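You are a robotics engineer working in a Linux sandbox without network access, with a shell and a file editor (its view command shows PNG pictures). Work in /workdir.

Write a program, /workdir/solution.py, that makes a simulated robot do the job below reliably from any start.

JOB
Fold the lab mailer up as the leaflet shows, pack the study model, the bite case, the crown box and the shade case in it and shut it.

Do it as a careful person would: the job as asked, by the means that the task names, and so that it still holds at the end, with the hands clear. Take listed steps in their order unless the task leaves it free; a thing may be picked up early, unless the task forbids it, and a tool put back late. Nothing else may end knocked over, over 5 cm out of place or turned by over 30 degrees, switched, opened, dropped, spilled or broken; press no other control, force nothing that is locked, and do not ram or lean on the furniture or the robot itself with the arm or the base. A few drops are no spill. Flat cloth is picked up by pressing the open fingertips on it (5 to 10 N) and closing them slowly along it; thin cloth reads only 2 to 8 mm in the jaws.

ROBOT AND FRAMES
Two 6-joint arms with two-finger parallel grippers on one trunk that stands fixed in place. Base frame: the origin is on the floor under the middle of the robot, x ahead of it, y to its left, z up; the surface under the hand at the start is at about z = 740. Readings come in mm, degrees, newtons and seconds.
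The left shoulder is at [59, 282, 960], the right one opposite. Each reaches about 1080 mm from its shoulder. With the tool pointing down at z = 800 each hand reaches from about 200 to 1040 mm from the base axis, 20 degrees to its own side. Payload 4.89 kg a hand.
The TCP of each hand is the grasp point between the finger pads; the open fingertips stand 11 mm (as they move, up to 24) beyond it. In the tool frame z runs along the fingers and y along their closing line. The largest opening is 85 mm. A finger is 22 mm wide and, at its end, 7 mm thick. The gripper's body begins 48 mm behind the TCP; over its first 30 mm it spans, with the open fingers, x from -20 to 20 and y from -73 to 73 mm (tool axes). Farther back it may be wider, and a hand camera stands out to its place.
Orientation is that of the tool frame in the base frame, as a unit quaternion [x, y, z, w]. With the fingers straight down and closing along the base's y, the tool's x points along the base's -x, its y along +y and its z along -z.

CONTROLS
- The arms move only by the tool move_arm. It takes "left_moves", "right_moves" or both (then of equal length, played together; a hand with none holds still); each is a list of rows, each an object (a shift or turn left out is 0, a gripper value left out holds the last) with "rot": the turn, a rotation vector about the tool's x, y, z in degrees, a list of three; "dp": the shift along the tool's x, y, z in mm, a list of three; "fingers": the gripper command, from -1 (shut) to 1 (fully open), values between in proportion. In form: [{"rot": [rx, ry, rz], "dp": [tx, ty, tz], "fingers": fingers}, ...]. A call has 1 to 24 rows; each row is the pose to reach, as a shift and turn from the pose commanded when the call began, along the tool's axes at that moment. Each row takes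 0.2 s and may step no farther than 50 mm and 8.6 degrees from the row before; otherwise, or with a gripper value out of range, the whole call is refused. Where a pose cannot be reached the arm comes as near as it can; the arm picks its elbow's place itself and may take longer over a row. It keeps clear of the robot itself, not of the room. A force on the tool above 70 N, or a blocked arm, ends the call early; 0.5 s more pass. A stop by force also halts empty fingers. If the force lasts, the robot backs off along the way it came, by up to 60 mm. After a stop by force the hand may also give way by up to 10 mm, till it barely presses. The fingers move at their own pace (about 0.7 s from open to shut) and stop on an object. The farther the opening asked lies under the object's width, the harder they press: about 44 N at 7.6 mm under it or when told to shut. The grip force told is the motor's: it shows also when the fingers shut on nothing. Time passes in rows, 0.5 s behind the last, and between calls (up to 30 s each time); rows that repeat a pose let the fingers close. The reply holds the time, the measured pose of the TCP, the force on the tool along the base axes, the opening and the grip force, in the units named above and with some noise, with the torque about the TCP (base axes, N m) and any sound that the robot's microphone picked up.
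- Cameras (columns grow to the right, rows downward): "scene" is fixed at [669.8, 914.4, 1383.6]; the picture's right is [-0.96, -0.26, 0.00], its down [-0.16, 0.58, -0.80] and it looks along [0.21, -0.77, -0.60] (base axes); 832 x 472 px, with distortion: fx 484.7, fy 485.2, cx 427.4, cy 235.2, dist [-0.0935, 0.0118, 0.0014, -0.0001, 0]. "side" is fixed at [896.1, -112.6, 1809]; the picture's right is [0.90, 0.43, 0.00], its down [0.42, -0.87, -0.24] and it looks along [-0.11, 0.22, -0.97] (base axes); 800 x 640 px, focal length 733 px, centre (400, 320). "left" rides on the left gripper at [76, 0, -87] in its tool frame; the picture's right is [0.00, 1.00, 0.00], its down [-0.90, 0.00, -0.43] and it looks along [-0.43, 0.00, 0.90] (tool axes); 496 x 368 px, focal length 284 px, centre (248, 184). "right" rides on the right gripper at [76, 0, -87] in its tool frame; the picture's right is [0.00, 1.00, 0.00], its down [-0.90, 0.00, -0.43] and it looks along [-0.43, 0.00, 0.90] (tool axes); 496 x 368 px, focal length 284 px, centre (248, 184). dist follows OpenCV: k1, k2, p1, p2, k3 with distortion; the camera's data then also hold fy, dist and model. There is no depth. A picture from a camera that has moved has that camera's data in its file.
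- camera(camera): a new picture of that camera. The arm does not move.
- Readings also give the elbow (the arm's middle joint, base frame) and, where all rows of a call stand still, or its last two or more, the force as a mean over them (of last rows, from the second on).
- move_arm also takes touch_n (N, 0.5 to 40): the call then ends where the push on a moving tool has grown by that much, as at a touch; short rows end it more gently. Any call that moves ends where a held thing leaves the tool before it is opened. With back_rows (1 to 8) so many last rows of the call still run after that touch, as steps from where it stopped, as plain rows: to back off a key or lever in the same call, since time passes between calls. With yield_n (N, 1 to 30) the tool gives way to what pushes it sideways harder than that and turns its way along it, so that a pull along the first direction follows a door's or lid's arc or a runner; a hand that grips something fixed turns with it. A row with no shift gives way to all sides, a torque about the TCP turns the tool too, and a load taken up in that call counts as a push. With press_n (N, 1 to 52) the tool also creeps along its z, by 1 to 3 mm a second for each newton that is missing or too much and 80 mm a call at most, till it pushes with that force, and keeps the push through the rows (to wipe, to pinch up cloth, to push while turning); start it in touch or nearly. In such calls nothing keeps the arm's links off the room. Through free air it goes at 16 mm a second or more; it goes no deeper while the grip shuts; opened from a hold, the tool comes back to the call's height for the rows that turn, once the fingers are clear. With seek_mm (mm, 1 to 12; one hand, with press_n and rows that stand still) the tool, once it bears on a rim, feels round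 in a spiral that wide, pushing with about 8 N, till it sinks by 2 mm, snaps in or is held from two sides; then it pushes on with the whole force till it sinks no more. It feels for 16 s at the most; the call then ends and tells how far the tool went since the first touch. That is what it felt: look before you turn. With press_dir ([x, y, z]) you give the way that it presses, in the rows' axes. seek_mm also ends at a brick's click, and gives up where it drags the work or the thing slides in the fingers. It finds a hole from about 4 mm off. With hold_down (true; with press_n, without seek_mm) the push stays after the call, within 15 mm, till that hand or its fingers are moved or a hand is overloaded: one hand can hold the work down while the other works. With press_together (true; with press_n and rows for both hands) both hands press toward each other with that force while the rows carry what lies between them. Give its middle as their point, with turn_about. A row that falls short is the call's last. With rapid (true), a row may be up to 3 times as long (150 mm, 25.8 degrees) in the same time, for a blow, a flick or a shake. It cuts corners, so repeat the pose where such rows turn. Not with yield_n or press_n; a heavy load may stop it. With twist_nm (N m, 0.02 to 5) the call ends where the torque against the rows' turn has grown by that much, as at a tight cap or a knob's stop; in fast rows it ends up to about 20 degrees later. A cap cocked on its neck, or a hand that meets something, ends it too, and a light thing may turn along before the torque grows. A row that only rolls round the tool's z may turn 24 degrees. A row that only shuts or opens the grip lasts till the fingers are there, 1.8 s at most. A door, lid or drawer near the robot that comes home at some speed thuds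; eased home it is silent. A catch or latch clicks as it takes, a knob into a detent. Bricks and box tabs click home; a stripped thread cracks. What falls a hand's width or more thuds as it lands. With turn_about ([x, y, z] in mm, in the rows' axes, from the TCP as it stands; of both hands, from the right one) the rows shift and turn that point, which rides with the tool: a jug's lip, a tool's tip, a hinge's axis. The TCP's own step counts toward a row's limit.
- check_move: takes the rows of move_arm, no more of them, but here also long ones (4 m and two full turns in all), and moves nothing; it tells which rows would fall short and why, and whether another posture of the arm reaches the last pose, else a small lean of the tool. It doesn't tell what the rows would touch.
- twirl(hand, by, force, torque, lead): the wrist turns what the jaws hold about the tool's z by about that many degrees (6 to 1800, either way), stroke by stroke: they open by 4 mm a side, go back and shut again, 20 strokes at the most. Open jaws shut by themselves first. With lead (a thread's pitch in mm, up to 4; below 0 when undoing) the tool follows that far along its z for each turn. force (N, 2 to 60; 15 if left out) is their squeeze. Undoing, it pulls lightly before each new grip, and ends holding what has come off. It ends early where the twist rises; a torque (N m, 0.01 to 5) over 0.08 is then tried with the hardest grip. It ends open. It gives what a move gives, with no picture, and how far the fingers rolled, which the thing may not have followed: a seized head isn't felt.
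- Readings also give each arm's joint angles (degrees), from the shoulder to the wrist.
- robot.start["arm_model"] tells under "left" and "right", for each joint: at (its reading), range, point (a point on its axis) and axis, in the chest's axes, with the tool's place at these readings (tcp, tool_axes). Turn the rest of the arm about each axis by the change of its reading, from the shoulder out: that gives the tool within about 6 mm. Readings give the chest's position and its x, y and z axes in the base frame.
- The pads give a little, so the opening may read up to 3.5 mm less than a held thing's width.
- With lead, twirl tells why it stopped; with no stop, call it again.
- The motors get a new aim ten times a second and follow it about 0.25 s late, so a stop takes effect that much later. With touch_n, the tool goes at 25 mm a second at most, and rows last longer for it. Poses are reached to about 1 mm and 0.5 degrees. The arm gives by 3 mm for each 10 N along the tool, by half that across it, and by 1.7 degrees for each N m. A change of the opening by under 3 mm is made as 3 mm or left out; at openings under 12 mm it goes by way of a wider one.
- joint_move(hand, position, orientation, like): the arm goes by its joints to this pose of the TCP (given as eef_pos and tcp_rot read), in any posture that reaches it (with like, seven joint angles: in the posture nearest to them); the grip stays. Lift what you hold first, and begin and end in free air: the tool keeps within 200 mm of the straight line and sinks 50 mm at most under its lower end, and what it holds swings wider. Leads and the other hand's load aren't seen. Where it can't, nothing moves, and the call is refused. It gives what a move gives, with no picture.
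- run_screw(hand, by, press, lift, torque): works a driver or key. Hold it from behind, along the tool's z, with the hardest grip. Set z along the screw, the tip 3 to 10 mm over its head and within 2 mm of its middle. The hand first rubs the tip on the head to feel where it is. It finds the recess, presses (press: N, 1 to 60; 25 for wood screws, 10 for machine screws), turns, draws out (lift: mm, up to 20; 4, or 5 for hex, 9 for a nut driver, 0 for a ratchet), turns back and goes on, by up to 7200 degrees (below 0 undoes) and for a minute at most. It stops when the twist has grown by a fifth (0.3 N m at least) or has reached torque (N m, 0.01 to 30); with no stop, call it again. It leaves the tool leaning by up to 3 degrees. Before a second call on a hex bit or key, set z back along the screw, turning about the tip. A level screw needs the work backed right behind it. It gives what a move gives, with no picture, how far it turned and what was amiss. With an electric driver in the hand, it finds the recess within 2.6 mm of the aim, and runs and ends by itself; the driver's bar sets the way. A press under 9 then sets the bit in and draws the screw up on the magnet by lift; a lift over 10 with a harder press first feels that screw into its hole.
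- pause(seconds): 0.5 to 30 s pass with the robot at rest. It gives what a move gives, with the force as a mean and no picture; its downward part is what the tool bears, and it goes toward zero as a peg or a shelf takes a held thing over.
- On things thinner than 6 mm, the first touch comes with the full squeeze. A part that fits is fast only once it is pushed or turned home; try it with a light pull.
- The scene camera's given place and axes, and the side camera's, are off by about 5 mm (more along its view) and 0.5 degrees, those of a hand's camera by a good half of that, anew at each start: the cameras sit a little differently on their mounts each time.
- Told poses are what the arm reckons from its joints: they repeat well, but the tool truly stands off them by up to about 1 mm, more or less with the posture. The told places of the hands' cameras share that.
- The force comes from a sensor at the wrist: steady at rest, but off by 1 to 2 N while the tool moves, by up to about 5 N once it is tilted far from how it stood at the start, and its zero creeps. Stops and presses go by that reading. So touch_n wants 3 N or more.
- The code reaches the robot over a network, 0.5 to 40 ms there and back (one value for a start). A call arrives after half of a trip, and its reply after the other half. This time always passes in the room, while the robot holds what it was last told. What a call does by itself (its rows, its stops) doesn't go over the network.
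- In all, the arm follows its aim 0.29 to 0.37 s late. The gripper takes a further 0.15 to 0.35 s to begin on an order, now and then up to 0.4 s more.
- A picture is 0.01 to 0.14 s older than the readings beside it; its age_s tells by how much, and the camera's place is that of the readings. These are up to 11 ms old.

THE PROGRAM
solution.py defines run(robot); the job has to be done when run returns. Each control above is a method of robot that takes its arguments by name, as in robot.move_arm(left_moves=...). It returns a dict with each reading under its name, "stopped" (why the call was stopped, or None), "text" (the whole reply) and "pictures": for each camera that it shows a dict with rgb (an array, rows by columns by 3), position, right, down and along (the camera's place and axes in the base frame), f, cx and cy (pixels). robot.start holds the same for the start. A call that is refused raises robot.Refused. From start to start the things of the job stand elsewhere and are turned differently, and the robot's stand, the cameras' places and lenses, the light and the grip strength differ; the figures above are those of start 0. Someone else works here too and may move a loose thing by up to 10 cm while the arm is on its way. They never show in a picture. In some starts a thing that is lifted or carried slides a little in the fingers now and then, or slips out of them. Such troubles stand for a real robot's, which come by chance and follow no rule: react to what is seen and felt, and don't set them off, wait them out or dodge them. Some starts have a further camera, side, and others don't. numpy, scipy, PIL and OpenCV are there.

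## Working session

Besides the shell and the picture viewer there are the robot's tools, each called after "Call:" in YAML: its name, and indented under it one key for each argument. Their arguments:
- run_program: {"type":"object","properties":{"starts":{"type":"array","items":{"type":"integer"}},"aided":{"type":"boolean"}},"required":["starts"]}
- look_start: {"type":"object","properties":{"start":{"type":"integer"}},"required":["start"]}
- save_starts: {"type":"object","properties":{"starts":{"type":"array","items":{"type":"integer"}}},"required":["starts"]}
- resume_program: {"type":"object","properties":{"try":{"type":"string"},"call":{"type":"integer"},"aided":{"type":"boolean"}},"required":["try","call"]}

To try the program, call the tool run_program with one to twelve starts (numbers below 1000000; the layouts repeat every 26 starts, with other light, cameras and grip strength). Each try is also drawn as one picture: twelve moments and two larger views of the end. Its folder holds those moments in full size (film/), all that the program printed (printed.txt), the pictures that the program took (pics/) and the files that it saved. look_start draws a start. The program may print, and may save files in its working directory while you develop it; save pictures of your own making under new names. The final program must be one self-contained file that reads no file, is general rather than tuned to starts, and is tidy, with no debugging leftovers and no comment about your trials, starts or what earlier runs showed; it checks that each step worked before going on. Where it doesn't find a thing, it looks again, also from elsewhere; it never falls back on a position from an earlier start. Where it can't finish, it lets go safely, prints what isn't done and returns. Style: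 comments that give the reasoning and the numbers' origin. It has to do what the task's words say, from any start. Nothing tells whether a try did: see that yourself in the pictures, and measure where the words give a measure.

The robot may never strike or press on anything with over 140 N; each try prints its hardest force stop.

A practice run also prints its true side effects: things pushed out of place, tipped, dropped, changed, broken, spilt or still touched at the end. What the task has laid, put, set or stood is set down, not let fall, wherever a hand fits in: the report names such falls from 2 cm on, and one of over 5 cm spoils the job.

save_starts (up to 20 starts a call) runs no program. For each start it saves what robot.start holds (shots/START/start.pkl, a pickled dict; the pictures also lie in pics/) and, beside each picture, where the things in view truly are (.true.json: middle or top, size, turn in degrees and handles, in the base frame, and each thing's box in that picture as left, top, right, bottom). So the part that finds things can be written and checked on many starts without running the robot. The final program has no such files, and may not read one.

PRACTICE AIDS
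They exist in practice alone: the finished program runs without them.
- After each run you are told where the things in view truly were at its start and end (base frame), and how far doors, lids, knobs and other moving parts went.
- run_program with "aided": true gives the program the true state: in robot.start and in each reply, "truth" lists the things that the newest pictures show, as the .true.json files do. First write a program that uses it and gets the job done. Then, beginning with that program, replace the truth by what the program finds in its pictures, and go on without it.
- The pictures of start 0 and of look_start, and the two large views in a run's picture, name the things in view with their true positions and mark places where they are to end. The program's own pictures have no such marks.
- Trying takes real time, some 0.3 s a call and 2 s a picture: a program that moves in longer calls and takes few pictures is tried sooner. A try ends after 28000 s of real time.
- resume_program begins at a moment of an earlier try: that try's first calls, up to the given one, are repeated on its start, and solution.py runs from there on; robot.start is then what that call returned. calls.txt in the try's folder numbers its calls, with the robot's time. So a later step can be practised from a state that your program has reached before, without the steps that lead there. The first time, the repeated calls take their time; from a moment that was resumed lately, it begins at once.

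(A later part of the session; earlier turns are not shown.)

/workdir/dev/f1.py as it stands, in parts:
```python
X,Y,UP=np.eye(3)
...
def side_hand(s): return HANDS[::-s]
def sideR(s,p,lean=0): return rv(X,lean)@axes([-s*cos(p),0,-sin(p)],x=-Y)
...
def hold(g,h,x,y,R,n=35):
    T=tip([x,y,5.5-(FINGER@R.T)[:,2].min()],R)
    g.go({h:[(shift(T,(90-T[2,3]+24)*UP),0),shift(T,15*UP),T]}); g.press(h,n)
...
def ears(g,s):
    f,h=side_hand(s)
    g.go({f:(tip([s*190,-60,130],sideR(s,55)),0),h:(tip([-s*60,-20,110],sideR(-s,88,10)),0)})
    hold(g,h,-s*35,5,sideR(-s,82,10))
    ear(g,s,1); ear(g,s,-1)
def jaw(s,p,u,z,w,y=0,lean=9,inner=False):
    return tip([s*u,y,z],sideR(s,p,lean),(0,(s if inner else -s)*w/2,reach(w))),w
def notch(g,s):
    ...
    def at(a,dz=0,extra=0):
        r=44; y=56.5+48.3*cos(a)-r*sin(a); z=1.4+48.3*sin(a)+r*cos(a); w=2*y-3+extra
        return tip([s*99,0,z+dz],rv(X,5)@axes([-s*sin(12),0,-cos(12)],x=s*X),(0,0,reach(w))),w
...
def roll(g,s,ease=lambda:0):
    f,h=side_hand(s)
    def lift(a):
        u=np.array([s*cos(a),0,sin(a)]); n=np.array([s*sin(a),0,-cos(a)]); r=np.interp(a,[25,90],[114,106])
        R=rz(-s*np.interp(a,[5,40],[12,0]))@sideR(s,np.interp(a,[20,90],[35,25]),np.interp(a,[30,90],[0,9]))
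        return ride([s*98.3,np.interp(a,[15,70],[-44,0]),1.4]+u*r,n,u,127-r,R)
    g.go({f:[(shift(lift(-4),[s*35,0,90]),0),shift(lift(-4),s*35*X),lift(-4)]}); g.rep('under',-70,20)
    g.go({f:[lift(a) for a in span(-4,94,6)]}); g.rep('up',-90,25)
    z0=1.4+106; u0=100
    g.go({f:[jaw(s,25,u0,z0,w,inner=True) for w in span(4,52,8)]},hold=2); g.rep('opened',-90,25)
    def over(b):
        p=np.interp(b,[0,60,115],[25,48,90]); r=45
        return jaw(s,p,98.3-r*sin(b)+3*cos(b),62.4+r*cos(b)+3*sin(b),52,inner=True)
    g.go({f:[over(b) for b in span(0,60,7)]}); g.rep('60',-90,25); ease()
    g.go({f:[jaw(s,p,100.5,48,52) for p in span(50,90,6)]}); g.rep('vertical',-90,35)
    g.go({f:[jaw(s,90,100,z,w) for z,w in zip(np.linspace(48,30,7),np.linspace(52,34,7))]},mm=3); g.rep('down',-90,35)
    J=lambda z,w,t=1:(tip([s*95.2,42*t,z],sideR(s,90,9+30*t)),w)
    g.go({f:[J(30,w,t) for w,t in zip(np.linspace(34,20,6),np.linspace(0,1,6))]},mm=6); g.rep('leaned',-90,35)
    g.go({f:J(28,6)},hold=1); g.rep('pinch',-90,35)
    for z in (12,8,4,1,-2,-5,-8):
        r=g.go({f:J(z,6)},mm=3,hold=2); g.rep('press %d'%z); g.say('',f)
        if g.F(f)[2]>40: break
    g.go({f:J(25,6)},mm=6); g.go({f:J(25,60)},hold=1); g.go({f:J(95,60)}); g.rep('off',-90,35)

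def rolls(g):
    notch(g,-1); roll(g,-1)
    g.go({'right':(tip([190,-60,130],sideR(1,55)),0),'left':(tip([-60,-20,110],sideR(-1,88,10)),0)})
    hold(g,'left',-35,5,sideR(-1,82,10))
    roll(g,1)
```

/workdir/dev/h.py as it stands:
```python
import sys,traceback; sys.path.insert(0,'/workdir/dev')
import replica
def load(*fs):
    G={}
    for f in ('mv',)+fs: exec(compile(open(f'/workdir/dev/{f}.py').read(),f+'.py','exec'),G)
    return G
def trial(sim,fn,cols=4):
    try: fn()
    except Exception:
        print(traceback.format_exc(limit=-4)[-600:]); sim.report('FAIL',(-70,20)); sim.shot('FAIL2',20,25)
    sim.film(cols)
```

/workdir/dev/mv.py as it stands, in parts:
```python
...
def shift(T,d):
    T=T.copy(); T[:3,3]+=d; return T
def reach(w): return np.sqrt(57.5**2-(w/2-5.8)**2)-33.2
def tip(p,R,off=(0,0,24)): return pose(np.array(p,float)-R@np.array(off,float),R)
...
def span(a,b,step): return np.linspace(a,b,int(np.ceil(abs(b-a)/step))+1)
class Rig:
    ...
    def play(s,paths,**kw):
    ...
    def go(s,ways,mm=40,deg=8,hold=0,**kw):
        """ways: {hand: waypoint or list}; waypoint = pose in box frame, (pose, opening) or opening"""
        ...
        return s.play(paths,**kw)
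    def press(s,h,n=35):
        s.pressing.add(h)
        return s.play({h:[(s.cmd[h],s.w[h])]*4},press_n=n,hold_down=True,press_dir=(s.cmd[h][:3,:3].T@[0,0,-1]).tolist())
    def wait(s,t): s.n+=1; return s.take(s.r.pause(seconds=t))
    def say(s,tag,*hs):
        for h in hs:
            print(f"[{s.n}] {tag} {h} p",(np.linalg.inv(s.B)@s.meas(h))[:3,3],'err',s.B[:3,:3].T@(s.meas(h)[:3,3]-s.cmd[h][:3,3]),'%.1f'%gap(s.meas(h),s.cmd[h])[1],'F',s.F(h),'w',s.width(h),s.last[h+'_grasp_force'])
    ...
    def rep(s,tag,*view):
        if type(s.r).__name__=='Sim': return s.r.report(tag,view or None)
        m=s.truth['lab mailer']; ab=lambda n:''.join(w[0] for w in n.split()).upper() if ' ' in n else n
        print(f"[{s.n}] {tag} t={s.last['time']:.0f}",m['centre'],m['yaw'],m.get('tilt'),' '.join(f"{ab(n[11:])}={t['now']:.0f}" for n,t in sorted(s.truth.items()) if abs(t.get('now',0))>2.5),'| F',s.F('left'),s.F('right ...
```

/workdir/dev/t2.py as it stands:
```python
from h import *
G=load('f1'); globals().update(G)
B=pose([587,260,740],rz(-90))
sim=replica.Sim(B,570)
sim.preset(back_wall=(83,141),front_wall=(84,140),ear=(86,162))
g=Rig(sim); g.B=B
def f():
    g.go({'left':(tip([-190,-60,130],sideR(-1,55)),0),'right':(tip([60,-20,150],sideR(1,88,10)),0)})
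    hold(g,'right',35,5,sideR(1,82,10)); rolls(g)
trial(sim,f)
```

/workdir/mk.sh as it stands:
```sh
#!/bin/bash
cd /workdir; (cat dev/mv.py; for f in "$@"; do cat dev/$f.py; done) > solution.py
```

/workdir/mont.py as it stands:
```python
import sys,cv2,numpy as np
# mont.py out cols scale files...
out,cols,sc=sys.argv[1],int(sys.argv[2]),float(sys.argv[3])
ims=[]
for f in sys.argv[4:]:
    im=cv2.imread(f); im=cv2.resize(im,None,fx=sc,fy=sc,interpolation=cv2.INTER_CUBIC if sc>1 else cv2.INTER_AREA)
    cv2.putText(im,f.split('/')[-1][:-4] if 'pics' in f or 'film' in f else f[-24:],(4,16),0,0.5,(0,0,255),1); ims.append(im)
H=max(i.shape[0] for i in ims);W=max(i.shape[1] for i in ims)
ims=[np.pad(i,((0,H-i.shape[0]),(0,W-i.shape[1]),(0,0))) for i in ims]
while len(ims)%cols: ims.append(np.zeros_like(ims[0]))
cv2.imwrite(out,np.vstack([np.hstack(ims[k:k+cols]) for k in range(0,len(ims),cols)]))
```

```bash
cd /workdir && cat runs/032_start23/printed.txt | cut -c1-220
```

```text
[3] on ears t=165 [590.0, 259.0, 741.0] -91.0 0 BW=74 FW=82 LBE=86 RBE=86 RFE=85 | F [-0.5  1.1  3.1] [ 5.9 -5.7 34.5] 65.6 0.0
[4] raised t=174 [590.0, 259.0, 741.0] -91.0 0 BW=88 FW=92 LBE=86 RBE=86 RFE=85 | F [-0.1  0.2  5.7] [ 5.2 -5.2 34.3] 19.6 0.0
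[5] left t=176 [590.0, 259.0, 741.0] -91.0 0 BW=83 FW=84 LBE=86 RBE=86 RFE=85 | F [-0.3  0.8 -0.6] [ 5.4 -5.2 34.4] 22.8 0.0
[6] under t=180 [590.0, 259.0, 741.0] -91.0 0 BW=83 FW=84 LBE=86 RBE=86 RFE=85 | F [-2.6  1.9  0.5] [ 4.8 -5.5 34. ] 0.0 0.0
[7] up t=184 [590.0, 259.0, 741.0] -91.0 0 BW=83 FW=84 LBE=89 LIW=6 LOW=89 LWT=7 RBE=86 RFE=85 | F [-3.8  2.6  1. ] [ 4.6 -5.1 34.3] 0.0 0.0
[8] opened t=187 [590.0, 259.0, 741.0] -91.0 0 BW=83 FW=84 LBE=89 LIW=4 LOW=88 LWT=4 RBE=86 RFE=85 | F [-3.3  2.6  1.6] [ 4.5 -5.  33.9] 52.4 0.0
[9] 60 t=190 [590.0, 259.0, 741.0] -91.0 0 BW=83 FW=84 LBE=93 LIW=13 LOW=91 LWT=45 RBE=86 RFE=85 | F [-3.4  2.6  1.3] [ 4.5 -4.7 34.3] 52.4 0.0
[10] vertical t=192 [590.0, 259.0, 741.0] -91.0 0 BW=84 FW=84 LBE=92 LIW=25 LOW=90 LWT=86 RBE=86 RFE=85 | F [ 0.2 -0.6  1.7] [ 3.8 -4.6 34.2] 52.8 0.0
  STOP 11 stopped in row 10 (left hand): the held thing left the tool; the commanded pose is now the measured one
[12] down t=196 [590.0, 259.0, 741.0] -91.0 0 BW=84 FW=84 LBE=90 LIW=52 LOW=90 LWT=91 RBE=86 RFE=85 | F [ 0.7 -0.9  1.3] [ 4.2 -4.5 34.1] 34.4 0.0
[13] leaned t=199 [591.0, 260.0, 741.0] -91.0 0 BW=84 FW=84 LBE=89 LIW=73 LOW=89 LWT=91 RBE=86 RFE=85 | F [ 8.  -4.5  2.5] [ 2.8 -3.4 34. ] 22.0 0.0
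[14] pinch t=200 [591.0, 260.0, 741.0] -91.0 0 BW=84 FW=84 LBE=89 LIW=83 LOW=89 LWT=84 RBE=86 RFE=85 | F [ 8.6 -3.6  8.6] [ 2.5 -3.2 33.1] 18.4 0.0
[15] press 12 t=203 [591.0, 260.0, 741.0] -91.0 0 BW=84 FW=84 LBE=89 LIW=84 LOW=89 LWT=83 RBE=86 RFE=85 | F [ 9.3 -3.6 36.3] [ 2.  -1.9 33.9] 18.8 0.0
[15]  left p [-92.1  25.5  47.3] err [ 3.1 -1.4 16.6] 1.9 F [ 9.3 -3.6 36.3] w 18.8 25.7
[16] press 8 t=205 [591.0, 260.0, 741.0] -91.0 0 BW=84 FW=84 LBE=90 LIW=110 LOW=90 LWT=69 RBE=86 RFE=85 | F [-2.4 -3.3 19.9] [ 2.6 -2.7 34.6] 10.4 0.0
[16]  left p [-95.5  25.8  35.6] err [-0.3 -1.1  8.9] 0.7 F [-2.4 -3.3 19.9] w 10.4 14.5
   TEXT 17 heard: click, click
[17] press 4 t=206 [591.0, 260.0, 741.0] -91.0 0 BW=84 FW=84 LBE=90 LIW=94 LOW=90 LWT=87 RBE=86 RFE=85 | F [-2.3 -2.5 26.3] [ 2.5 -2.4 34.8] 9.6 0.0
[17]  left p [-95.8  25.8  33.6] err [-0.6 -1.1 10.9] 0.5 F [-2.3 -2.5 26.3] w 9.6 12.9
[18] press 1 t=208 [591.0, 260.0, 741.0] -91.0 0 BW=88 FW=88 LBE=90 LIW=91 LOW=90 LWT=89 RBE=86 RFE=85 | F [-1.2 -2.  30.5] [ 2.3 -2.3 34.4] 9.6 0.0
[18]  left p [-95.9  25.8  33.3] err [-0.7 -1.1 13.6] 0.4 F [-1.2 -2.  30.5] w 9.6 12.5
[19] press -2 t=209 [591.0, 260.0, 741.0] -91.0 0 BW=88 FW=88 LBE=90 LIW=88 LOW=90 LWT=92 RBE=86 RFE=85 | F [-1.  -1.7 37.8] [ 2.2 -1.9 34.3] 9.6 0.0
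[19]  left p [-96.   25.8  33. ] err [-0.8 -1.1 16.3] 0.3 F [-1.  -1.7 37.8] w 9.6 12.5
[20] press -5 t=210 [591.0, 260.0, 741.0] -91.0 0 BW=88 FW=88 LBE=90 LIW=86 LOW=90 LWT=95 RBE=86 RFE=85 | F [-0.9 -1.1 45.7] [ 1.6 -1.8 33.8] 9.6 0.0
[20]  left p [-96.   25.8  32.6] err [-0.8 -1.1 18.9] 0.3 F [-0.9 -1.1 45.7] w 9.6 12.7
[23] off t=216 [592.0, 260.0, 741.0] -92.0 0 BW=88 FW=88 LBE=90 LIW=86 LOW=90 LWT=93 RBE=86 RFE=85 | F [-1.   1.1 -2.9] [ 1.6 -1.1 33.9] 59.6 0.0
[28] under t=225 [590.0, 255.0, 741.0] -92.0 0 BW=88 FW=88 LBE=90 LIW=86 LOW=90 LWT=95 RBE=86 RFE=66 | F [ 6.4 -4.6 35.1] [-3.5 -2.3  1.4] 0.0 0.0
[29] up t=230 [590.0, 256.0, 741.0] -92.0 0 BW=88 FW=87 LBE=90 LIW=85 LOW=90 LWT=95 RBE=86 RFE=67 | F [ 5.4 -3.7 35.6] [-4.3 -2.1  1.9] 0.0 0.0
[30] opened t=232 [590.0, 256.0, 741.0] -92.0 0 BW=88 FW=87 LBE=90 LIW=85 LOW=90 LWT=95 RBE=86 RFE=67 | F [ 5.6 -3.2 35.5] [-4.4 -2.2  2.5] 0.0 52.0
[31] 60 t=235 [590.0, 256.0, 741.0] -92.0 0 BW=88 FW=87 LBE=90 LIW=85 LOW=90 LWT=95 RBE=87 RFE=67 | F [ 5.7 -3.2 35.4] [-2.3 -1.7  0.9] 0.0 52.0
[32] vertical t=237 [590.0, 256.0, 741.0] -92.0 0 BW=88 FW=87 LBE=90 LIW=85 LOW=90 LWT=95 RBE=87 RFE=67 | F [ 5.5 -3.3 35.5] [-0.2 -0.3  0.1] 0.0 52.0
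[33] down t=240 [590.0, 256.0, 741.0] -92.0 0 BW=89 FW=87 LBE=90 LIW=85 LOW=90 LWT=95 RBE=90 RFE=67 | F [ 5.2 -3.1 35.3] [-0.4 -0.4  0.1] 0.0 33.6
[34] leaned t=244 [590.0, 256.0, 741.0] -92.0 0 BW=89 FW=88 LBE=90 LIW=85 LOW=90 LWT=95 RBE=86 RFE=66 | F [ 4.8 -2.8 35. ] [-1.7 -1.9 -0.2] 0.0 19.6
[35] pinch t=245 [590.0, 256.0, 741.0] -92.0 0 BW=89 FW=88 LBE=90 LIW=85 LOW=90 LWT=95 RBE=95 RFE=66 | F [ 4.5 -2.9 35.4] [ 0.8 -1.4  1.1] 0.0 6.0
[36] press 12 t=247 [590.0, 256.0, 741.0] -92.0 0 BW=89 FW=88 LBE=90 LIW=85 LOW=90 LWT=95 RBE=94 RFE=66 RWT=21 | F [ 4.4 -2.5 35. ] [ 1.3 -1.7  2.1] 0.0 6.0
[36]  right p [96.5 27.7 31.1] err [1.3 0.8 0.4] 0.3 F [ 1.3 -1.7  2.1] w 6.0 1.6
[37] press 8 t=249 [590.0, 256.0, 741.0] -92.0 0 BW=89 FW=88 LBE=90 LIW=85 LOW=90 LWT=95 RBE=94 RFE=66 RWT=21 | F [ 4.3 -2.7 35.1] [ 1.5 -1.8  4.2] 0.0 6.0
[37]  right p [96.4 27.3 28.6] err [1.2 0.4 1.9] 0.3 F [ 1.5 -1.8  4.2] w 6.0 2.2
[38] press 4 t=250 [590.0, 256.0, 741.0] -92.0 0 BW=89 FW=88 LBE=90 LIW=85 LOW=90 LWT=95 RBE=94 RFE=66 RWT=21 | F [ 3.9 -2.2 34.5] [ 3.8 -2.8 12.8] 0.0 6.0
[38]  right p [96.3 27.2 28.3] err [1.1 0.3 5.6] 0.5 F [ 3.8 -2.8 12.8] w 6.0 1.8
[39] press 1 t=251 [590.0, 256.0, 741.0] -92.0 0 BW=89 FW=88 LBE=90 LIW=85 LOW=90 LWT=95 RBE=95 RFE=66 RWT=21 | F [ 3.4 -2.  34.6] [ 4.5 -3.1 16.3] 0.0 6.0
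[39]  right p [96.2 27.1 28.2] err [1.  0.2 8.5] 0.7 F [ 4.5 -3.1 16.3] w 6.0 2.2
[40] press -2 t=253 [590.0, 256.0, 741.0] -92.0 0 BW=89 FW=88 LBE=90 LIW=85 LOW=90 LWT=95 RBE=95 RFE=66 RWT=21 | F [ 3.7 -1.7 34.2] [ 5.4 -3.9 21.7] 0.0 6.4
[40]  right p [96.  27.1 28.1] err [ 0.8  0.2 11.4] 0.8 F [ 5.4 -3.9 21.7] w 6.4 2.7
[41] press -5 t=254 [590.0, 256.0, 741.0] -92.0 0 BW=89 FW=88 LBE=90 LIW=85 LOW=90 LWT=95 RBE=95 RFE=66 RWT=21 | F [ 3.5 -1.2 33.8] [ 5.2 -6.1 26.9] 0.0 6.4
[41]  right p [96.  27.1 28.1] err [ 0.8  0.2 14.4] 0.9 F [ 5.2 -6.1 26.9] w 6.4 2.8
[42] press -8 t=255 [590.0, 256.0, 741.0] -92.0 0 BW=89 FW=88 LBE=90 LIW=85 LOW=90 LWT=95 RBE=95 RFE=66 RWT=21 | F [ 3.2 -1.1 33.7] [ 6.  -6.7 32.7] 0.0 6.4
[42]  right p [96.  27.1 28. ] err [ 0.8  0.2 17.3] 1.2 F [ 6.  -6.7 32.7] w 6.4 2.8
[45] off t=260 [591.0, 256.0, 741.0] -92.0 0 BW=89 FW=88 LBE=90 LIW=85 LOW=90 LWT=95 RBE=86 RFE=66 RWT=21 | F [ 2.9 -1.7 34.7] [-1.6 -1.6 -0.1] 0.0 60.0
[46] end t=260 [591.0, 256.0, 741.0] -92.0 0 BW=89 FW=88 LBE=90 LFE=90 LIW=85 LOW=90 LWT=95 RBE=86 RFE=66 RWT=21 | F [ 2.9 -1.7 34.7] [-1.6 -1.6 -0.1] 0.0 60.0
```

```bash
cd /workdir && ls runs/032_start23/film runs/032_start23/pics && cat runs/032_start23/calls.txt | sed -n '78,92p' | tr '\n' ';'
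```

```text
runs/032_start23/film:
00_20s.png
01_31s.png
02_63s.png
03_79s.png
04_102s.png
05_116s.png
06_139s.png
07_157s.png
08_184s.png
09_205s.png
10_244s.png
11_260s.png

runs/032_start23/pics:
080_side.json
080_side.png
081_side.json
081_side.png
134_side.json
134_side.png
78 210.3 s move_arm;79 211.9 s move_arm;80 214.8 s move_arm;81 215.9 s move_arm;82 217.8 s move_arm;83 219.7 s move_arm;84 221.2 s move_arm;85 222.7 s move_arm;86 224.7 s move_arm;87 229.9 s move_arm;88 232.4 s move_arm;89 235.1 s move_arm;90 237.4 s move_arm;91 240.1 s move_arm;92 243.8 s move_arm;
```

View /workdir/runs/032_start23/film.png

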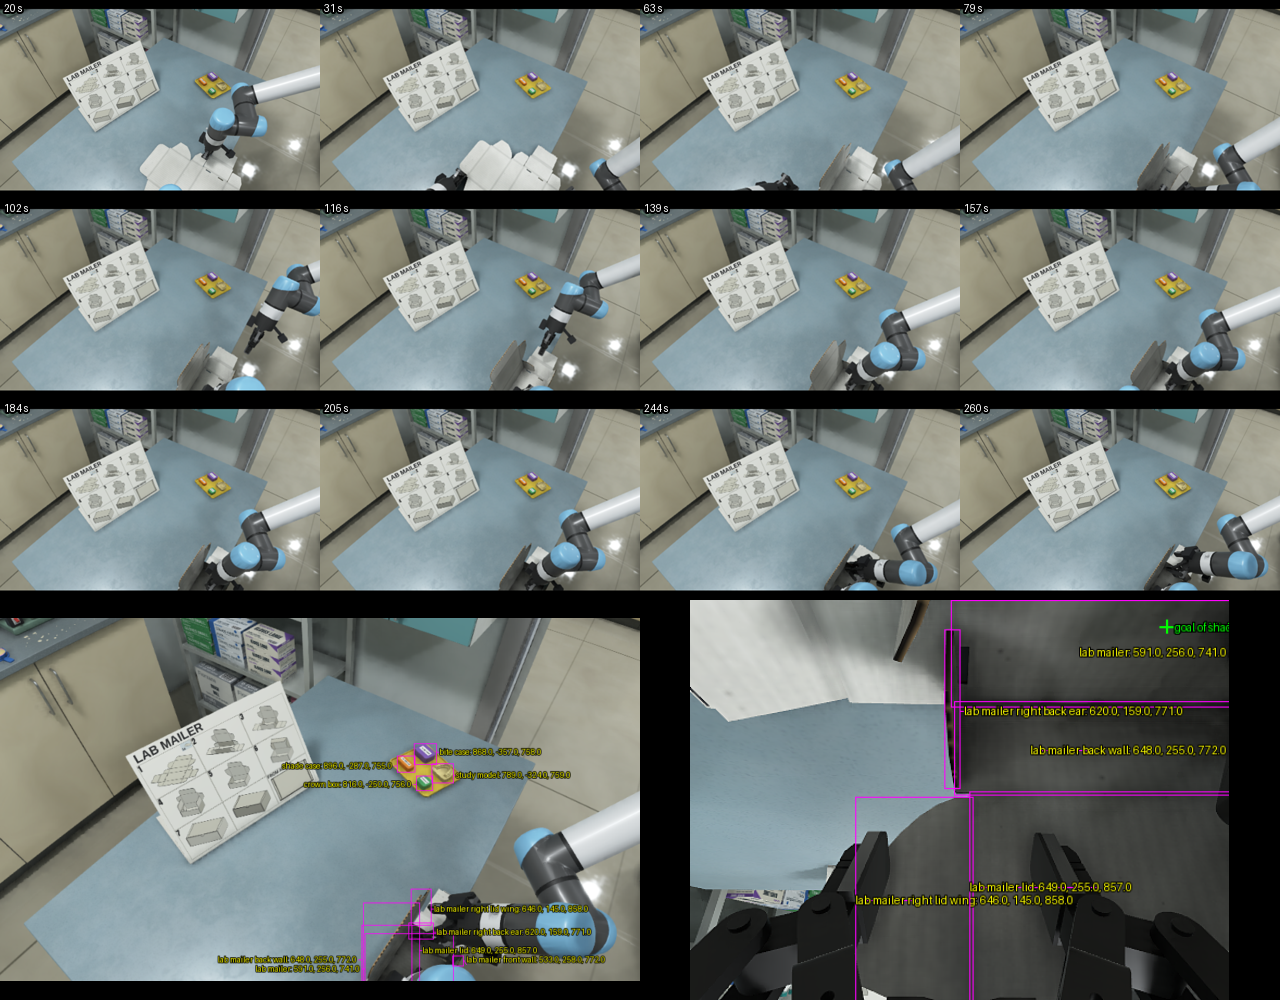

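```bash
cd /workdir/dev && time python t2.py 2>&1 | cut -c1-220 | tail -42
```

```text
== left t=14 [587.  259.9 741.4] yaw -90.4 FW=84/140 BW=82/141 LFE=86/162 LBE=86/162 RFE=86/162 RBE=86/162
     touch: R pad > base 37, L pad > L front ear 18, L pad > L back ear 2
== under t=18 [587.4 259.7 741.4] yaw -90.7 FW=84/140 BW=82/141 LFE=86/162 LBE=86/162 RFE=86/162 RBE=86/162
     touch: R pad > base 40
== up t=22 [587.5 259.6 741.4] yaw -90.9 FW=84/140 BW=82/141 LFE=90/162 LBE=90/162 LOW=90/90 LWT=4/7 LIW=4/7 RFE=86/162 RBE=86/162
     touch: R pad > base 38, L backing > L inner wall 2, L pad > L inner wall 2
== opened t=24 [587.6 259.6 741.4] yaw -91.1 FW=84/140 BW=82/141 LFE=89/162 LBE=89/162 LOW=88/90 LWT=4/7 LIW=3/7 RFE=86/162 RBE=86/162
     touch: R pad > base 38, L pad > L inner wall 2
== 60 t=26 [587.8 259.5 741.3] yaw -91.2 FW=84/140 BW=82/141 LFE=92/162 LBE=92/162 LOW=91/92 LWT=51/52 LIW=7/11 RFE=86/162 RBE=86/162
     touch: R pad > base 36, L pad > L inner wall 4
== vertical t=28 [587.9 259.6 741.3] yaw -91.4 FW=85/140 BW=86/141 LFE=90/162 LBE=90/162 LOW=90/92 LWT=95/95 LIW=15/15 RFE=86/162 RBE=86/162
     touch: R pad > base 37, L pad > L inner wall 4
== down t=30 [587.7 259.7 741.3] yaw -91.3 FW=86/140 BW=86/141 LFE=89/162 LBE=89/162 LOW=90/92 LWT=94/95 LIW=50/51 RFE=86/162 RBE=86/162
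     touch: R pad > base 39, L pad > L inner wall 4, L pad > L outer wall 8
== leaned t=33 [587.8 259.8 741.4] yaw -91.4 FW=86/140 BW=88/141 LFE=89/162 LBE=89/162 LOW=89/92 LWT=92/95 LIW=80/81 RFE=86/162 RBE=86/162
     touch: R pad > base 37, L pad > L outer wall 3, L pad > L inner wall 3
   (latched left [-90.3   0.    1.5] )
== pinch t=34 [587.3 260.  741.4] yaw -91.0 FW=85/140 BW=85/141 LFE=89/162 LBE=89/162 LOW=90/92 LWT=90/95 LIW=90/91 RFE=86/162 RBE=86/162
     touch: R pad > base 36, L pad > L inner wall 19, L pad > L outer wall 24
== press 12 t=36 [586.4 260.3 741.2] yaw -90.1 FW=85/140 BW=85/141 LFE=90/162 LBE=90/162 LOW=90/92 LWT=90/95 LIW=90/91 RFE=86/162 RBE=86/162
     touch: R pad > base 41, L pad > L outer wall 19, L pad > L inner wall 22, L palm > L wall top 28
[16]  left p [-95.3  27.   36.1] err [-0.1  0.1  5.4] 2.8 F [-0.   2.8 24. ] w 8.7 18.3
== press 8 t=37 [586.5 260.5 741.2] yaw -90.1 FW=85/140 BW=85/141 LFE=90/162 LBE=90/162 LOW=90/92 LWT=90/95 LIW=90/91 RFE=86/162 RBE=86/162
     touch: R pad > base 47, L pad > L outer wall 18, L palm > L wall top 41, L pad > L inner wall 20
[17]  left p [-95.5  27.   34.7] err [-0.3  0.1  8. ] 4.4 F [-7.1  1.4 36.6] w 8.7 18.8
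  STOP 18 the force on the tool passed its limit
Traceback (most recent call last):
  File "f1.py", line 100, in rolls
    notch(g,-1); roll(g,-1)
                 ~~~~^^^^^^
  File "f1.py", line 95, in roll
    r=g.go({f:J(z,6)},mm=3,hold=2); g.rep('press %d'%z); g.say('',f)
  File "mv.py", line 93, in go
    return s.play(paths,**kw)
           ~~~~~~^^^^^^^^^^^^
  File "mv.py", line 70, in play
    if 'limit' in why or 'blocked' in why: raise SystemError('force stop')
                                           ^^^^^^^^^^^^^^^^^^^^^^^^^^^^^^^
SystemError: force stop

== FAIL t=37 [586.5 260.6 741.1] yaw -90.1 FW=85/140 BW=85/141 LFE=90/162 LBE=90/162 LOW=90/92 LWT=90/95 LIW=90/91 RFE=86/162 RBE=86/162
     touch: R pad > base 49, L pad > L outer wall 19, L palm > L wall top 50, L pad > L inner wall 20
real	0m13.336s
user	0m14.555s
sys	0m0.120s
```

```bash
cd /workdir && python mont.py v/a.png 2 1 runs/032_start23/pics/134_side.png runs/032_start23/pics/081_side.png
```

```text
(no output)
```

View /workdir/v/a.png

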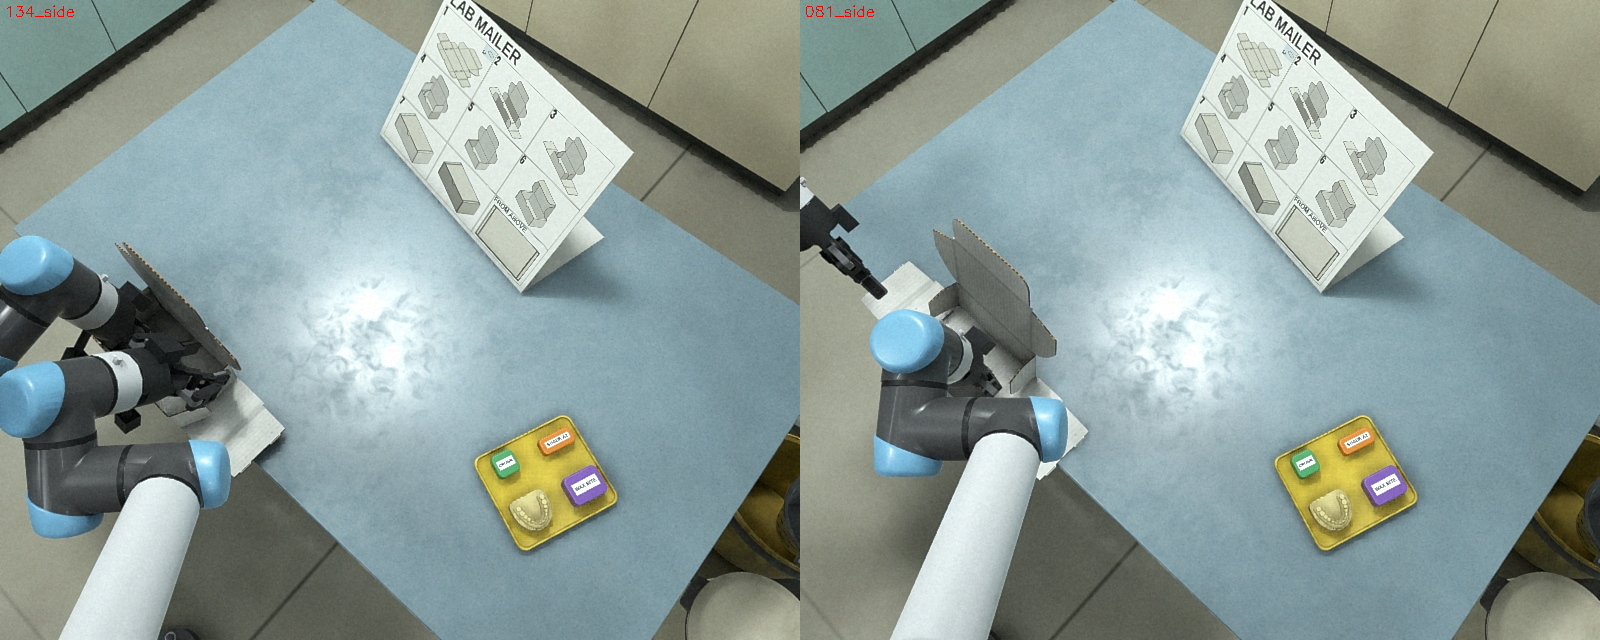

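```bash
cd /workdir
python - <<'E'
s=open('dev/f1.py').read()
a=s.index("    g.go({f:[jaw(s,90,100,z,w) for z,w"); b=s.index("def rolls(g)")
s=s[:a]+'''    g.go({f:[jaw(s,90,100.5,z,w) for z,w in zip(np.linspace(48,30,5),np.linspace(52,36,5))]},mm=6); g.rep('down',-90,35)
    J=lambda z,w,t=1:(tip([s*(100.5-max(w,11)/2),42*t,z],sideR(s,90,9+30*t),(0,0,reach(w))),w)
    g.go({f:[J(30-11*t,36-8*t,t) for t in span(0,1,.2)]}); g.rep('leaned',-90,35)
    g.go({f:[J(z,w) for z,w in zip(np.linspace(19,34,7),np.linspace(28,2,7))]},hold=3); g.rep('pinch',-90,35)
    g.go({f:J(17,6)},mm=6); g.rep('pinch2',-90,35)
    g.press(f,42,False); g.rep('pressed'); g.say('',f)
    g.go({f:J(25,6)},mm=6); g.go({f:(J(25,6)[0],60)},hold=1); g.go({f:(J(95,6)[0],60)}); g.rep('off',-90,35)
'''+'''def rolls(g):
    notch(g,-1)
    for s in(-1,1):
        f,h=side_hand(s)
        if s>0:
            g.go({f:shift(g.at(f),UP*80)})
            g.go({f:(tip([s*190,-60,130],sideR(s,55)),0),h:(tip([-s*60,0,110],sideR(-s,88,14)),0)})
            hold(g,h,-s*35,20,sideR(-s,82,14))
        roll(g,s)
'''
open('dev/f1.py','w').write(s)
s=open('dev/mv.py').read()
s=s.replace("""    def press(s,h,n=35):
        s.pressing.add(h)
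        return s.play({h:[(s.cmd[h],s.w[h])]*4},press_n=n,hold_down=True,""","""    def press(s,h,n=35,stay=True):
        if stay: s.pressing.add(h)
        return s.play({h:[(s.cmd[h],s.w[h])]*4},press_n=n,hold_down=stay,""")
open('dev/mv.py','w').write(s)
E
./mk.sh f1 x2; cd dev && time python t2.py 2>&1 | cut -c1-220 | tail -42
```

```text
     touch: R pad > base 38, L link > L outer wall 9, L palm > L wall top 6, L pad > L inner wall 62, L pad > L outer wall 48
== pinch2 t=34 [586.2 260.2 741.3] yaw -90.2 FW=85/140 BW=85/141 LFE=90/162 LBE=90/162 LOW=90/92 LWT=90/95 LIW=90/91 RFE=86/162 RBE=86/162
     touch: R pad > base 36, L pad > L outer wall 40, L pad > L inner wall 41, L palm > L wall top 4
== pressed t=36 [586.5 260.4 741.2] yaw -90.1 FW=85/140 BW=85/141 LFE=90/162 LBE=90/162 LOW=90/92 LWT=90/95 LIW=90/91 RFE=86/162 RBE=86/162
     touch: R pad > base 47, L pad > L outer wall 19, L palm > L wall top 45, L pad > L inner wall 20
[17]  left p [-95.4  26.8  34.4] err [0. 0. 0.] 0.0 F [ 0.2  1.8 42.3] w 8.7 18.2
== off t=38 [586.6 260.2 741.4] yaw -90.1 FW=85/140 BW=85/141 LFE=89/162 LBE=89/162 LOW=90/92 LWT=90/95 LIW=90/91 RFE=86/162 RBE=86/162
     touch: R pad > base 41, L pad > L outer wall 16, L palm > L wall top 45, L pad > L inner wall 19
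== under t=46 [587.  260.3 741.4] yaw -90.1 FW=85/140 BW=85/141 LFE=89/162 LBE=89/162 LOW=89/92 LWT=90/95 LIW=90/91 RFE=86/162 RBE=86/162
     touch: R pad > base 36, L coupler > L wall top 9, L pad > base 39, L coupler > L inner wall 2
== up t=50 [586.7 260.2 741.4] yaw -90.4 FW=85/140 BW=85/141 LFE=89/162 LBE=89/162 LOW=89/92 LWT=90/95 LIW=90/91 RFE=90/162 RBE=90/162 ROW=90/90 RWT=4/7 RIW=4/7
     touch: L pad > base 46, L coupler > L wall top 10, L coupler > L inner wall 3, R backing > R inner wall 2, R pad > R inner wall 2
== opened t=52 [586.7 260.3 741.4] yaw -90.5 FW=85/140 BW=85/141 LFE=89/162 LBE=89/162 LOW=89/92 LWT=90/95 LIW=90/91 RFE=89/162 RBE=89/162 ROW=87/90 RWT=4/7 RIW=3/7
     touch: L pad > base 39, L coupler > L wall top 9, L coupler > L inner wall 2, R pad > R inner wall 2
== 60 t=54 [586.6 260.6 741.4] yaw -90.7 FW=85/140 BW=85/141 LFE=89/162 LBE=89/162 LOW=89/92 LWT=90/95 LIW=90/91 RFE=90/162 RBE=90/162 ROW=91/91 RWT=52/52 RIW=7/11
     touch: L pad > base 40, L coupler > L wall top 8, L coupler > L inner wall 2, R pad > R inner wall 4
== vertical t=56 [586.6 260.6 741.4] yaw -90.8 FW=85/140 BW=86/141 LFE=89/162 LBE=89/162 LOW=89/92 LWT=90/95 LIW=90/91 RFE=90/162 RBE=90/162 ROW=90/91 RWT=96/96 RIW=15/15
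     touch: L pad > base 35, L coupler > L wall top 10, L coupler > L inner wall 1, R pad > R inner wall 4
== down t=57 [586.7 260.4 741.4] yaw -90.7 FW=85/140 BW=86/141 LFE=89/162 LBE=89/162 LOW=89/92 LWT=90/95 LIW=90/91 RFE=89/162 RBE=89/162 ROW=89/91 RWT=94/96 RIW=49/49
     touch: L pad > base 39, L coupler > L wall top 9, R pad > R inner wall 4, L coupler > L inner wall 2, R pad > R outer wall 9
== leaned t=59 [587.2 260.2 741.3] yaw -90.5 FW=86/140 BW=86/141 LFE=89/162 LBE=89/162 LOW=89/92 LWT=90/95 LIW=90/91 RFE=90/162 RBE=90/162 ROW=90/91 RWT=93/96 RIW=67/67
     touch: L pad > base 39, L coupler > L wall top 8, L coupler > L inner wall 2, R pad > R inner wall 4, R pad > R outer wall 4, R link > R outer wall 4
   (latched right [89.5  0.   1.6] )
== pinch t=61 [587.4 260.  741.9] yaw -90.4 FW=85/140 BW=85/141 LFE=89/162 LBE=89/162 LOW=89/92 LWT=90/95 LIW=90/91 RFE=89/162 RBE=89/162 ROW=90/91 RWT=90/96 RIW=90/91
     touch: L pad > base 39, L coupler > L wall top 8, R link > R outer wall 5, R pad > R inner wall 43, R palm > R wall top 9, L coupler > L inner wall 2, R pad > R outer wall 36
== pinch2 t=62 [587.1 259.8 741.4] yaw -90.5 FW=85/140 BW=85/141 LFE=89/162 LBE=89/162 LOW=89/92 LWT=90/95 LIW=90/91 RFE=89/162 RBE=89/162 ROW=90/91 RWT=91/96 RIW=90/91
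     touch: L pad > base 34, L coupler > L wall top 6, L coupler > L inner wall 2, R pad > R outer wall 22, R pad > R inner wall 23, R palm > R wall top 2
  STOP 35 the force on the tool passed its limit
 ~~~~^^^^^
  File "f1.py", line 95, in roll
    g.press(f,42,False); g.rep('pressed'); g.say('',f)
    ~~~~~~~^^^^^^^^^^^^
  File "mv.py", line 96, in press
    return s.play({h:[(s.cmd[h],s.w[h])]*4},press_n=n,hold_down=stay,press_dir=(s.cmd[h][:3,:3].T@[0,0,-1]).tolist())
           ~~~~~~^^^^^^^^^^^^^^^^^^^^^^^^^^^^^^^^^^^^^^^^^^^^^^^^^^^^^^^^^^^^^^^^^^^^^^^^^^^^^^^^^^^^^^^^^^^^^^^^^^^^
  File "mv.py", line 70, in play
    if 'limit' in why or 'blocked' in why: raise SystemError('force stop')
                                           ^^^^^^^^^^^^^^^^^^^^^^^^^^^^^^^
SystemError: force stop

== FAIL t=68 [587.4 260.1 741.2] yaw -90.4 FW=85/140 BW=85/141 LFE=89/162 LBE=89/162 LOW=89/92 LWT=90/95 LIW=90/91 RFE=90/162 RBE=90/162 ROW=90/91 RWT=90/96 RIW=90/91
     touch: L pad > base 41, L coupler > L wall top 9, L coupler > L inner wall 2, R pad > R outer wall 20, R palm > R wall top 54, R pad > R inner wall 23
real	0m28.341s
user	0m30.687s
sys	0m0.121s
```

```bash
cd /workdir && sed -i 's/hold(g,h,-s\*35,20,sideR(-s,82,14))/hold(g,h,-s*27,20,sideR(-s,83,14))/' dev/f1.py && ./mk.sh f1 x2
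```

```text
(no output)
```

Call:
resume_program:
  try: "031_start23"
  call: 58
  aided: true

```text
start 23: the program ran to its end; ended at 249 s after 37 calls; force stops 0; side effects: lab mailer is still touched; picture: runs/033_start23/film.png
truly, at the start (base frame, mm): lab mailer middle [737.0, 18.0, 741.0], turned -109.0 degrees; study model middle [789.0, -324.0, 759.0], turned -22.0 degrees; lab mailer inside top [741.0, 17.0, 743.0], turned -109.0 degrees; bite case middle [868.0, -357.0, 758.0], turned -22.0 degrees; crown box middle [816.0, -250.0, 756.0], turned -22.0 degrees; shade case middle [896.0, -287.0, 755.0], turned -22.0 degrees; lab mailer front wall middle [655.0, 46.0, 741.0], turned to 0.0 degrees (shut 90.0, open 0.0); lab mailer left front ear middle [695.0, 159.0, 741.0], turned to -0.0 degrees (shut 90.0, open 0.0); lab mailer right front ear middle [618.0, -68.0, 741.0], turned to -0.0 degrees (shut 90.0, open 0.0); lab mailer left outer wall middle [779.0, 140.0, 741.0], turned to -0.0 degrees (shut 90.0, open 0.0); lab mailer right inner wall middle [675.0, -168.0, 741.0], turned to 0.0 degrees (shut 90.0, open 0.0); lab mailer left wall top middle [789.0, 172.0, 741.0], turned to 0.0 degrees (shut 90.0, open 0.0); lab mailer left inner wall middle [800.0, 204.0, 741.0], turned to 0.0 degrees (shut 90.0, open 0.0); lab mailer right outer wall middle [696.0, -104.0, 741.0], turned to -0.0 degrees (shut 90.0, open 0.0); lab mailer right wall top middle [685.0, -136.0, 741.0], turned to 0.0 degrees (shut 90.0, open 0.0); lab mailer back wall middle [820.0, -10.0, 741.0], turned to -0.0 degrees (shut 90.0, open 0.0)
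truly, at the end (base frame, mm): lab mailer middle [593.0, 259.0, 741.0], turned -91.0 degrees; study model middle [789.0, -324.0, 759.0], turned -22.0 degrees; lab mailer inside top [597.0, 259.0, 743.0], turned -91.0 degrees; bite case middle [868.0, -357.0, 758.0], turned -22.0 degrees; crown box middle [816.0, -250.0, 756.0], turned -22.0 degrees; shade case middle [896.0, -287.0, 755.0], turned -22.0 degrees; lab mailer right lid wing middle [649.0, 148.0, 858.0], turned to 0.0 degrees (shut 90.0, open 0.0); lab mailer right wall top middle [591.0, 164.0, 803.0], turned to 89.4 degrees (shut 90.0, open 0.0); lab mailer back wall middle [650.0, 258.0, 772.0], turned to 89.3 degrees (shut 90.0, open 0.0); lab mailer left inner wall middle [595.0, 350.0, 772.0], turned to 86.9 degrees (shut 90.0, open 0.0); lab mailer right back ear middle [623.0, 163.0, 771.0], turned to 89.5 degrees (shut 90.0, open 0.0); lab mailer left back ear middle [627.0, 354.0, 771.0], turned to 89.5 degrees (shut 90.0, open 0.0); lab mailer right inner wall middle [591.0, 168.0, 773.0], turned to 89.9 degrees (shut 90.0, open 0.0); lab mailer right outer wall middle [591.0, 161.0, 772.0], turned to 89.5 degrees (shut 90.0, open 0.0); lab mailer left outer wall middle [595.0, 358.0, 772.0], turned to 89.5 degrees (shut 90.0, open 0.0); lab mailer left wall top middle [595.0, 354.0, 802.0], turned to 92.5 degrees (shut 90.0, open 0.0)
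truly, parts that move: lab mailer front wall turns from 90 (shut) to 0 (open) degrees: 0 at the start, 0 to 92.4 on the way, 87.9 at the end; lab mailer left front ear turns from 90 (shut) to 0 (open) degrees: -0 at the start, -0 to 94.2 on the way, 89.5 at the end; lab mailer right front ear turns from 90 (shut) to 0 (open) degrees: -0 at the start, -0 to 90 on the way, 89.5 at the end; lab mailer left outer wall turns from 90 (shut) to 0 (open) degrees: -0 at the start, -0 to 90.8 on the way, 89.5 at the end; lab mailer right inner wall turns from 90 (shut) to 0 (open) degrees: 0 at the start, 0 to 109.7 on the way, 89.9 at the end; lab mailer left wall top turns from 90 (shut) to 0 (open) degrees: 0 at the start, 0 to 93.9 on the way, 92.5 at the end; lab mailer left inner wall turns from 90 (shut) to 0 (open) degrees: 0 at the start, 0 to 110.2 on the way, 86.9 at the end; lab mailer right outer wall turns from 90 (shut) to 0 (open) degrees: -0 at the start, -0 to 90.4 on the way, 89.5 at the end
IW=87 LOW=90 LWT=93 RBE=86 RFE=85 | F [ 0.8  0.4 35.2] [-0.   0.4 32.8] 9.6 0.0
[15]  left p [-95.2  27.1  32.4] err [0. 0. 0.] 0.0 F [ 0.8  0.4 35.2] w 9.6 8.8
[18] off t=213 [592.0, 260.0, 741.0] -92.0 0 BW=88 FW=88 LBE=90 LFE=90 LIW=87 LOW=90 LWT=92 RBE=86 RFE=85 | F [-1.3  0.9 -2.5] [ 1.8 -1.1 34.7] 60.4 0.0
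[24] under t=222 [592.0, 259.0, 741.0] -92.0 0 BW=88 FW=88 LBE=90 LFE=90 LIW=87 LOW=90 LWT=92 RBE=86 RFE=85 | F [-1.8 -4.8 35.8] [-3.7 -2.4  1.4] 0.0 0.0
[25] up t=228 [592.0, 259.0, 741.0] -92.0 0 BW=88 FW=88 LBE=90 LFE=90 LIW=87 LOW=90 LWT=92 RBE=86 RFE=85 RIW=6 RWT=6 | F [-2.2 -4.7 35.9] [-3.9 -2.6  2.5] 0.0 0.0
[26] opened t=230 [592.0, 259.0, 741.0] -92.0 0 BW=88 FW=88 LBE=90 LFE=90 LIW=87 LOW=90 LWT=92 RBE=89 RFE=85 RIW=4 ROW=87 RWT=4 | F [-1.9 -4.7 35.8] [-3.9 -2.4  2.7] 0.0 52.8
[27] 60 t=233 [592.0, 259.0, 741.0] -92.0 0 BW=88 FW=88 LBE=90 LFE=90 LIW=87 LOW=90 LWT=92 RBE=90 RFE=90 RIW=13 ROW=90 RWT=46 | F [-1.9 -4.  35.9] [-1.4 -0.9  2.8] 0.0 52.8
[28] vertical t=235 [592.0, 259.0, 741.0] -92.0 0 BW=88 FW=88 LBE=90 LFE=90 LIW=87 LOW=90 LWT=92 RBE=89 RFE=89 RIW=9 ROW=89 RWT=97 | F [-3.6 -2.9 34.1] [ 7.2 -3.5  7.8] 0.0 52.0
[29] down t=237 [592.0, 259.0, 741.0] -92.0 0 BW=88 FW=88 LBE=90 LFE=90 LIW=87 LOW=90 LWT=92 RBE=90 RFE=90 RIW=42 ROW=90 RWT=99 | F [-1.9 -5.1 34.1] [-1.6  0.3  2.1] 0.0 36.4
[30] leaned t=239 [593.0, 259.0, 741.0] -91.0 0 BW=88 FW=88 LBE=90 LFE=90 LIW=87 LOW=90 LWT=92 RBE=90 RFE=90 RIW=59 ROW=90 RWT=99 | F [-1.7 -3.9 33.2] [-1.6 -2.6  3.6] 0.0 28.8
[31] pinch t=241 [593.0, 259.0, 741.0] -91.0 0 BW=88 FW=88 LBE=90 LFE=90 LIW=87 LOW=90 LWT=92 RBE=90 RFE=90 RIW=110 ROW=90 RWT=70 | F [-1.5 -4.6 34.2] [ -5.   -0.8 -11.8] 0.0 9.2
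[32] pinch2 t=243 [593.0, 259.0, 741.0] -91.0 0 BW=88 FW=88 LBE=90 LFE=90 LIW=87 LOW=90 LWT=92 RBE=90 RFE=90 RIW=107 ROW=90 RWT=73 | F [-2.4 -4.1 34.7] [ 2.6 -6.  16.1] 0.0 9.6
   TEXT 33 heard: click, click
[33] pressed t=245 [593.0, 259.0, 741.0] -91.0 0 BW=89 FW=88 LBE=90 LFE=90 LIW=87 LOW=90 LWT=92 RBE=90 RFE=90 RIW=90 ROW=90 RWT=90 | F [-2.4 -3.7 34.3] [ 2.7 -4.3 29.2] 0.0 9.6
[33]  right p [95.1 26.8 33.4] err [0. 0. 0.] 0.0 F [ 2.7 -4.3 29.2] w 9.6 7.8
[36] off t=249 [593.0, 259.0, 741.0] -91.0 0 BW=89 FW=88 LBE=90 LFE=90 LIW=87 LOW=90 LWT=92 RBE=90 RFE=90 RIW=90 ROW=90 RWT=89 | F [-2.2 -4.8 35.2] [-1.9 -1.3 -0.3] 0.0 60.0
[37] end t=249 [593.0, 259.0, 741.0] -91.0 0 BW=89 FW=88 LBE=90 LFE=90 LIW=87 LOW=90 LWT=92 RBE=90 RFE=90 RIW=90 ROW=90 RWT=89 | F [-2.2 -4.8 35.2] [-1.9 -1.3 -0.3] 0.0 60.0
```

```bash
cd /workdir && head -16 runs/033_start23/printed.txt | cut -c1-220
```

```text
[3] on ears t=165 [590.0, 259.0, 741.0] -91.0 0 BW=74 FW=82 LBE=86 LFE=85 RBE=86 RFE=85 | F [-0.8  1.   2.9] [ 5.9 -5.7 34.1] 65.6 0.0
[4] raised t=180 [590.0, 259.0, 741.0] -91.0 0 BW=87 FW=92 LBE=86 LFE=86 RBE=86 RFE=85 | F [ 0.1 -0.2  7. ] [ 4.6 -5.  34.1] 20.0 0.0
[5] left t=181 [590.0, 259.0, 741.0] -91.0 0 BW=83 FW=84 LBE=86 LFE=86 RBE=86 RFE=85 | F [-0.6  0.7 -0.8] [ 5.  -5.2 34.3] 23.2 0.0
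[6] under t=186 [590.0, 259.0, 741.0] -91.0 0 BW=83 FW=84 LBE=86 LFE=86 RBE=86 RFE=85 | F [-2.5  2.  -0.1] [ 4.8 -5.2 33.9] 0.0 0.0
[7] up t=190 [590.0, 259.0, 741.0] -91.0 0 BW=83 FW=84 LBE=89 LFE=89 LIW=6 LOW=89 LWT=7 RBE=86 RFE=85 | F [-3.7  2.5  1. ] [ 4.5 -4.8 34. ] 0.0 0.0
[8] opened t=192 [590.0, 259.0, 741.0] -91.0 0 BW=83 FW=84 LBE=89 LFE=89 LIW=4 LOW=87 LWT=5 RBE=86 RFE=85 | F [-3.9  2.6  1.7] [ 4.4 -4.8 34. ] 52.4 0.0
[9] 60 t=195 [590.0, 259.0, 741.0] -91.0 0 BW=83 FW=83 LBE=94 LFE=94 LIW=13 LOW=91 LWT=46 RBE=86 RFE=85 | F [-2.9  2.9  1.9] [ 3.9 -4.8 34.1] 52.4 0.0
[10] vertical t=198 [590.0, 259.0, 741.0] -91.0 0 BW=83 FW=84 LBE=93 LFE=93 LIW=25 LOW=90 LWT=86 RBE=86 RFE=85 | F [-0.1 -0.4  1.5] [ 3.5 -4.4 33.9] 52.4 0.0
[11] down t=199 [590.0, 260.0, 741.0] -91.0 0 BW=84 FW=84 LBE=92 LFE=92 LIW=52 LOW=90 LWT=89 RBE=86 RFE=85 | F [0.6 0.2 1.5] [ 4.2 -4.8 34.2] 36.4 0.0
[12] leaned t=201 [591.0, 259.0, 741.0] -91.0 0 BW=85 FW=85 LBE=91 LFE=91 LIW=66 LOW=90 LWT=94 RBE=86 RFE=85 | F [-3.1 -0.5  3.8] [ 4.  -3.6 34.1] 28.0 0.0
[13] pinch t=204 [593.0, 259.0, 743.0] -92.0 3 BW=84 FW=84 LBE=90 LFE=90 LIW=110 LOW=90 LWT=70 RBE=86 RFE=85 | F [  0.7  -0.9 -14.6] [ 3.7 -2.3 35.7] 9.6 0.0
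   TEXT 14 heard: click, click
[14] pinch2 t=205 [592.0, 260.0, 741.0] -92.0 0 BW=84 FW=84 LBE=90 LFE=90 LIW=100 LOW=90 LWT=80 RBE=86 RFE=85 | F [-0.2  1.6  8.3] [ 1.6 -1.1 33. ] 9.6 0.0
[15] pressed t=207 [592.0, 260.0, 741.0] -92.0 0 BW=88 FW=88 LBE=90 LFE=90 LIW=87 LOW=90 LWT=93 RBE=86 RFE=85 | F [ 0.8  0.4 35.2] [-0.   0.4 32.8] 9.6 0.0
[15]  left p [-95.2  27.1  32.4] err [0. 0. 0.] 0.0 F [ 0.8  0.4 35.2] w 9.6 8.8
[18] off t=213 [592.0, 260.0, 741.0] -92.0 0 BW=88 FW=88 LBE=90 LFE=90 LIW=87 LOW=90 LWT=92 RBE=86 RFE=85 | F [-1.3  0.9 -2.5] [ 1.8 -1.1 34.7] 60.4 0.0
```

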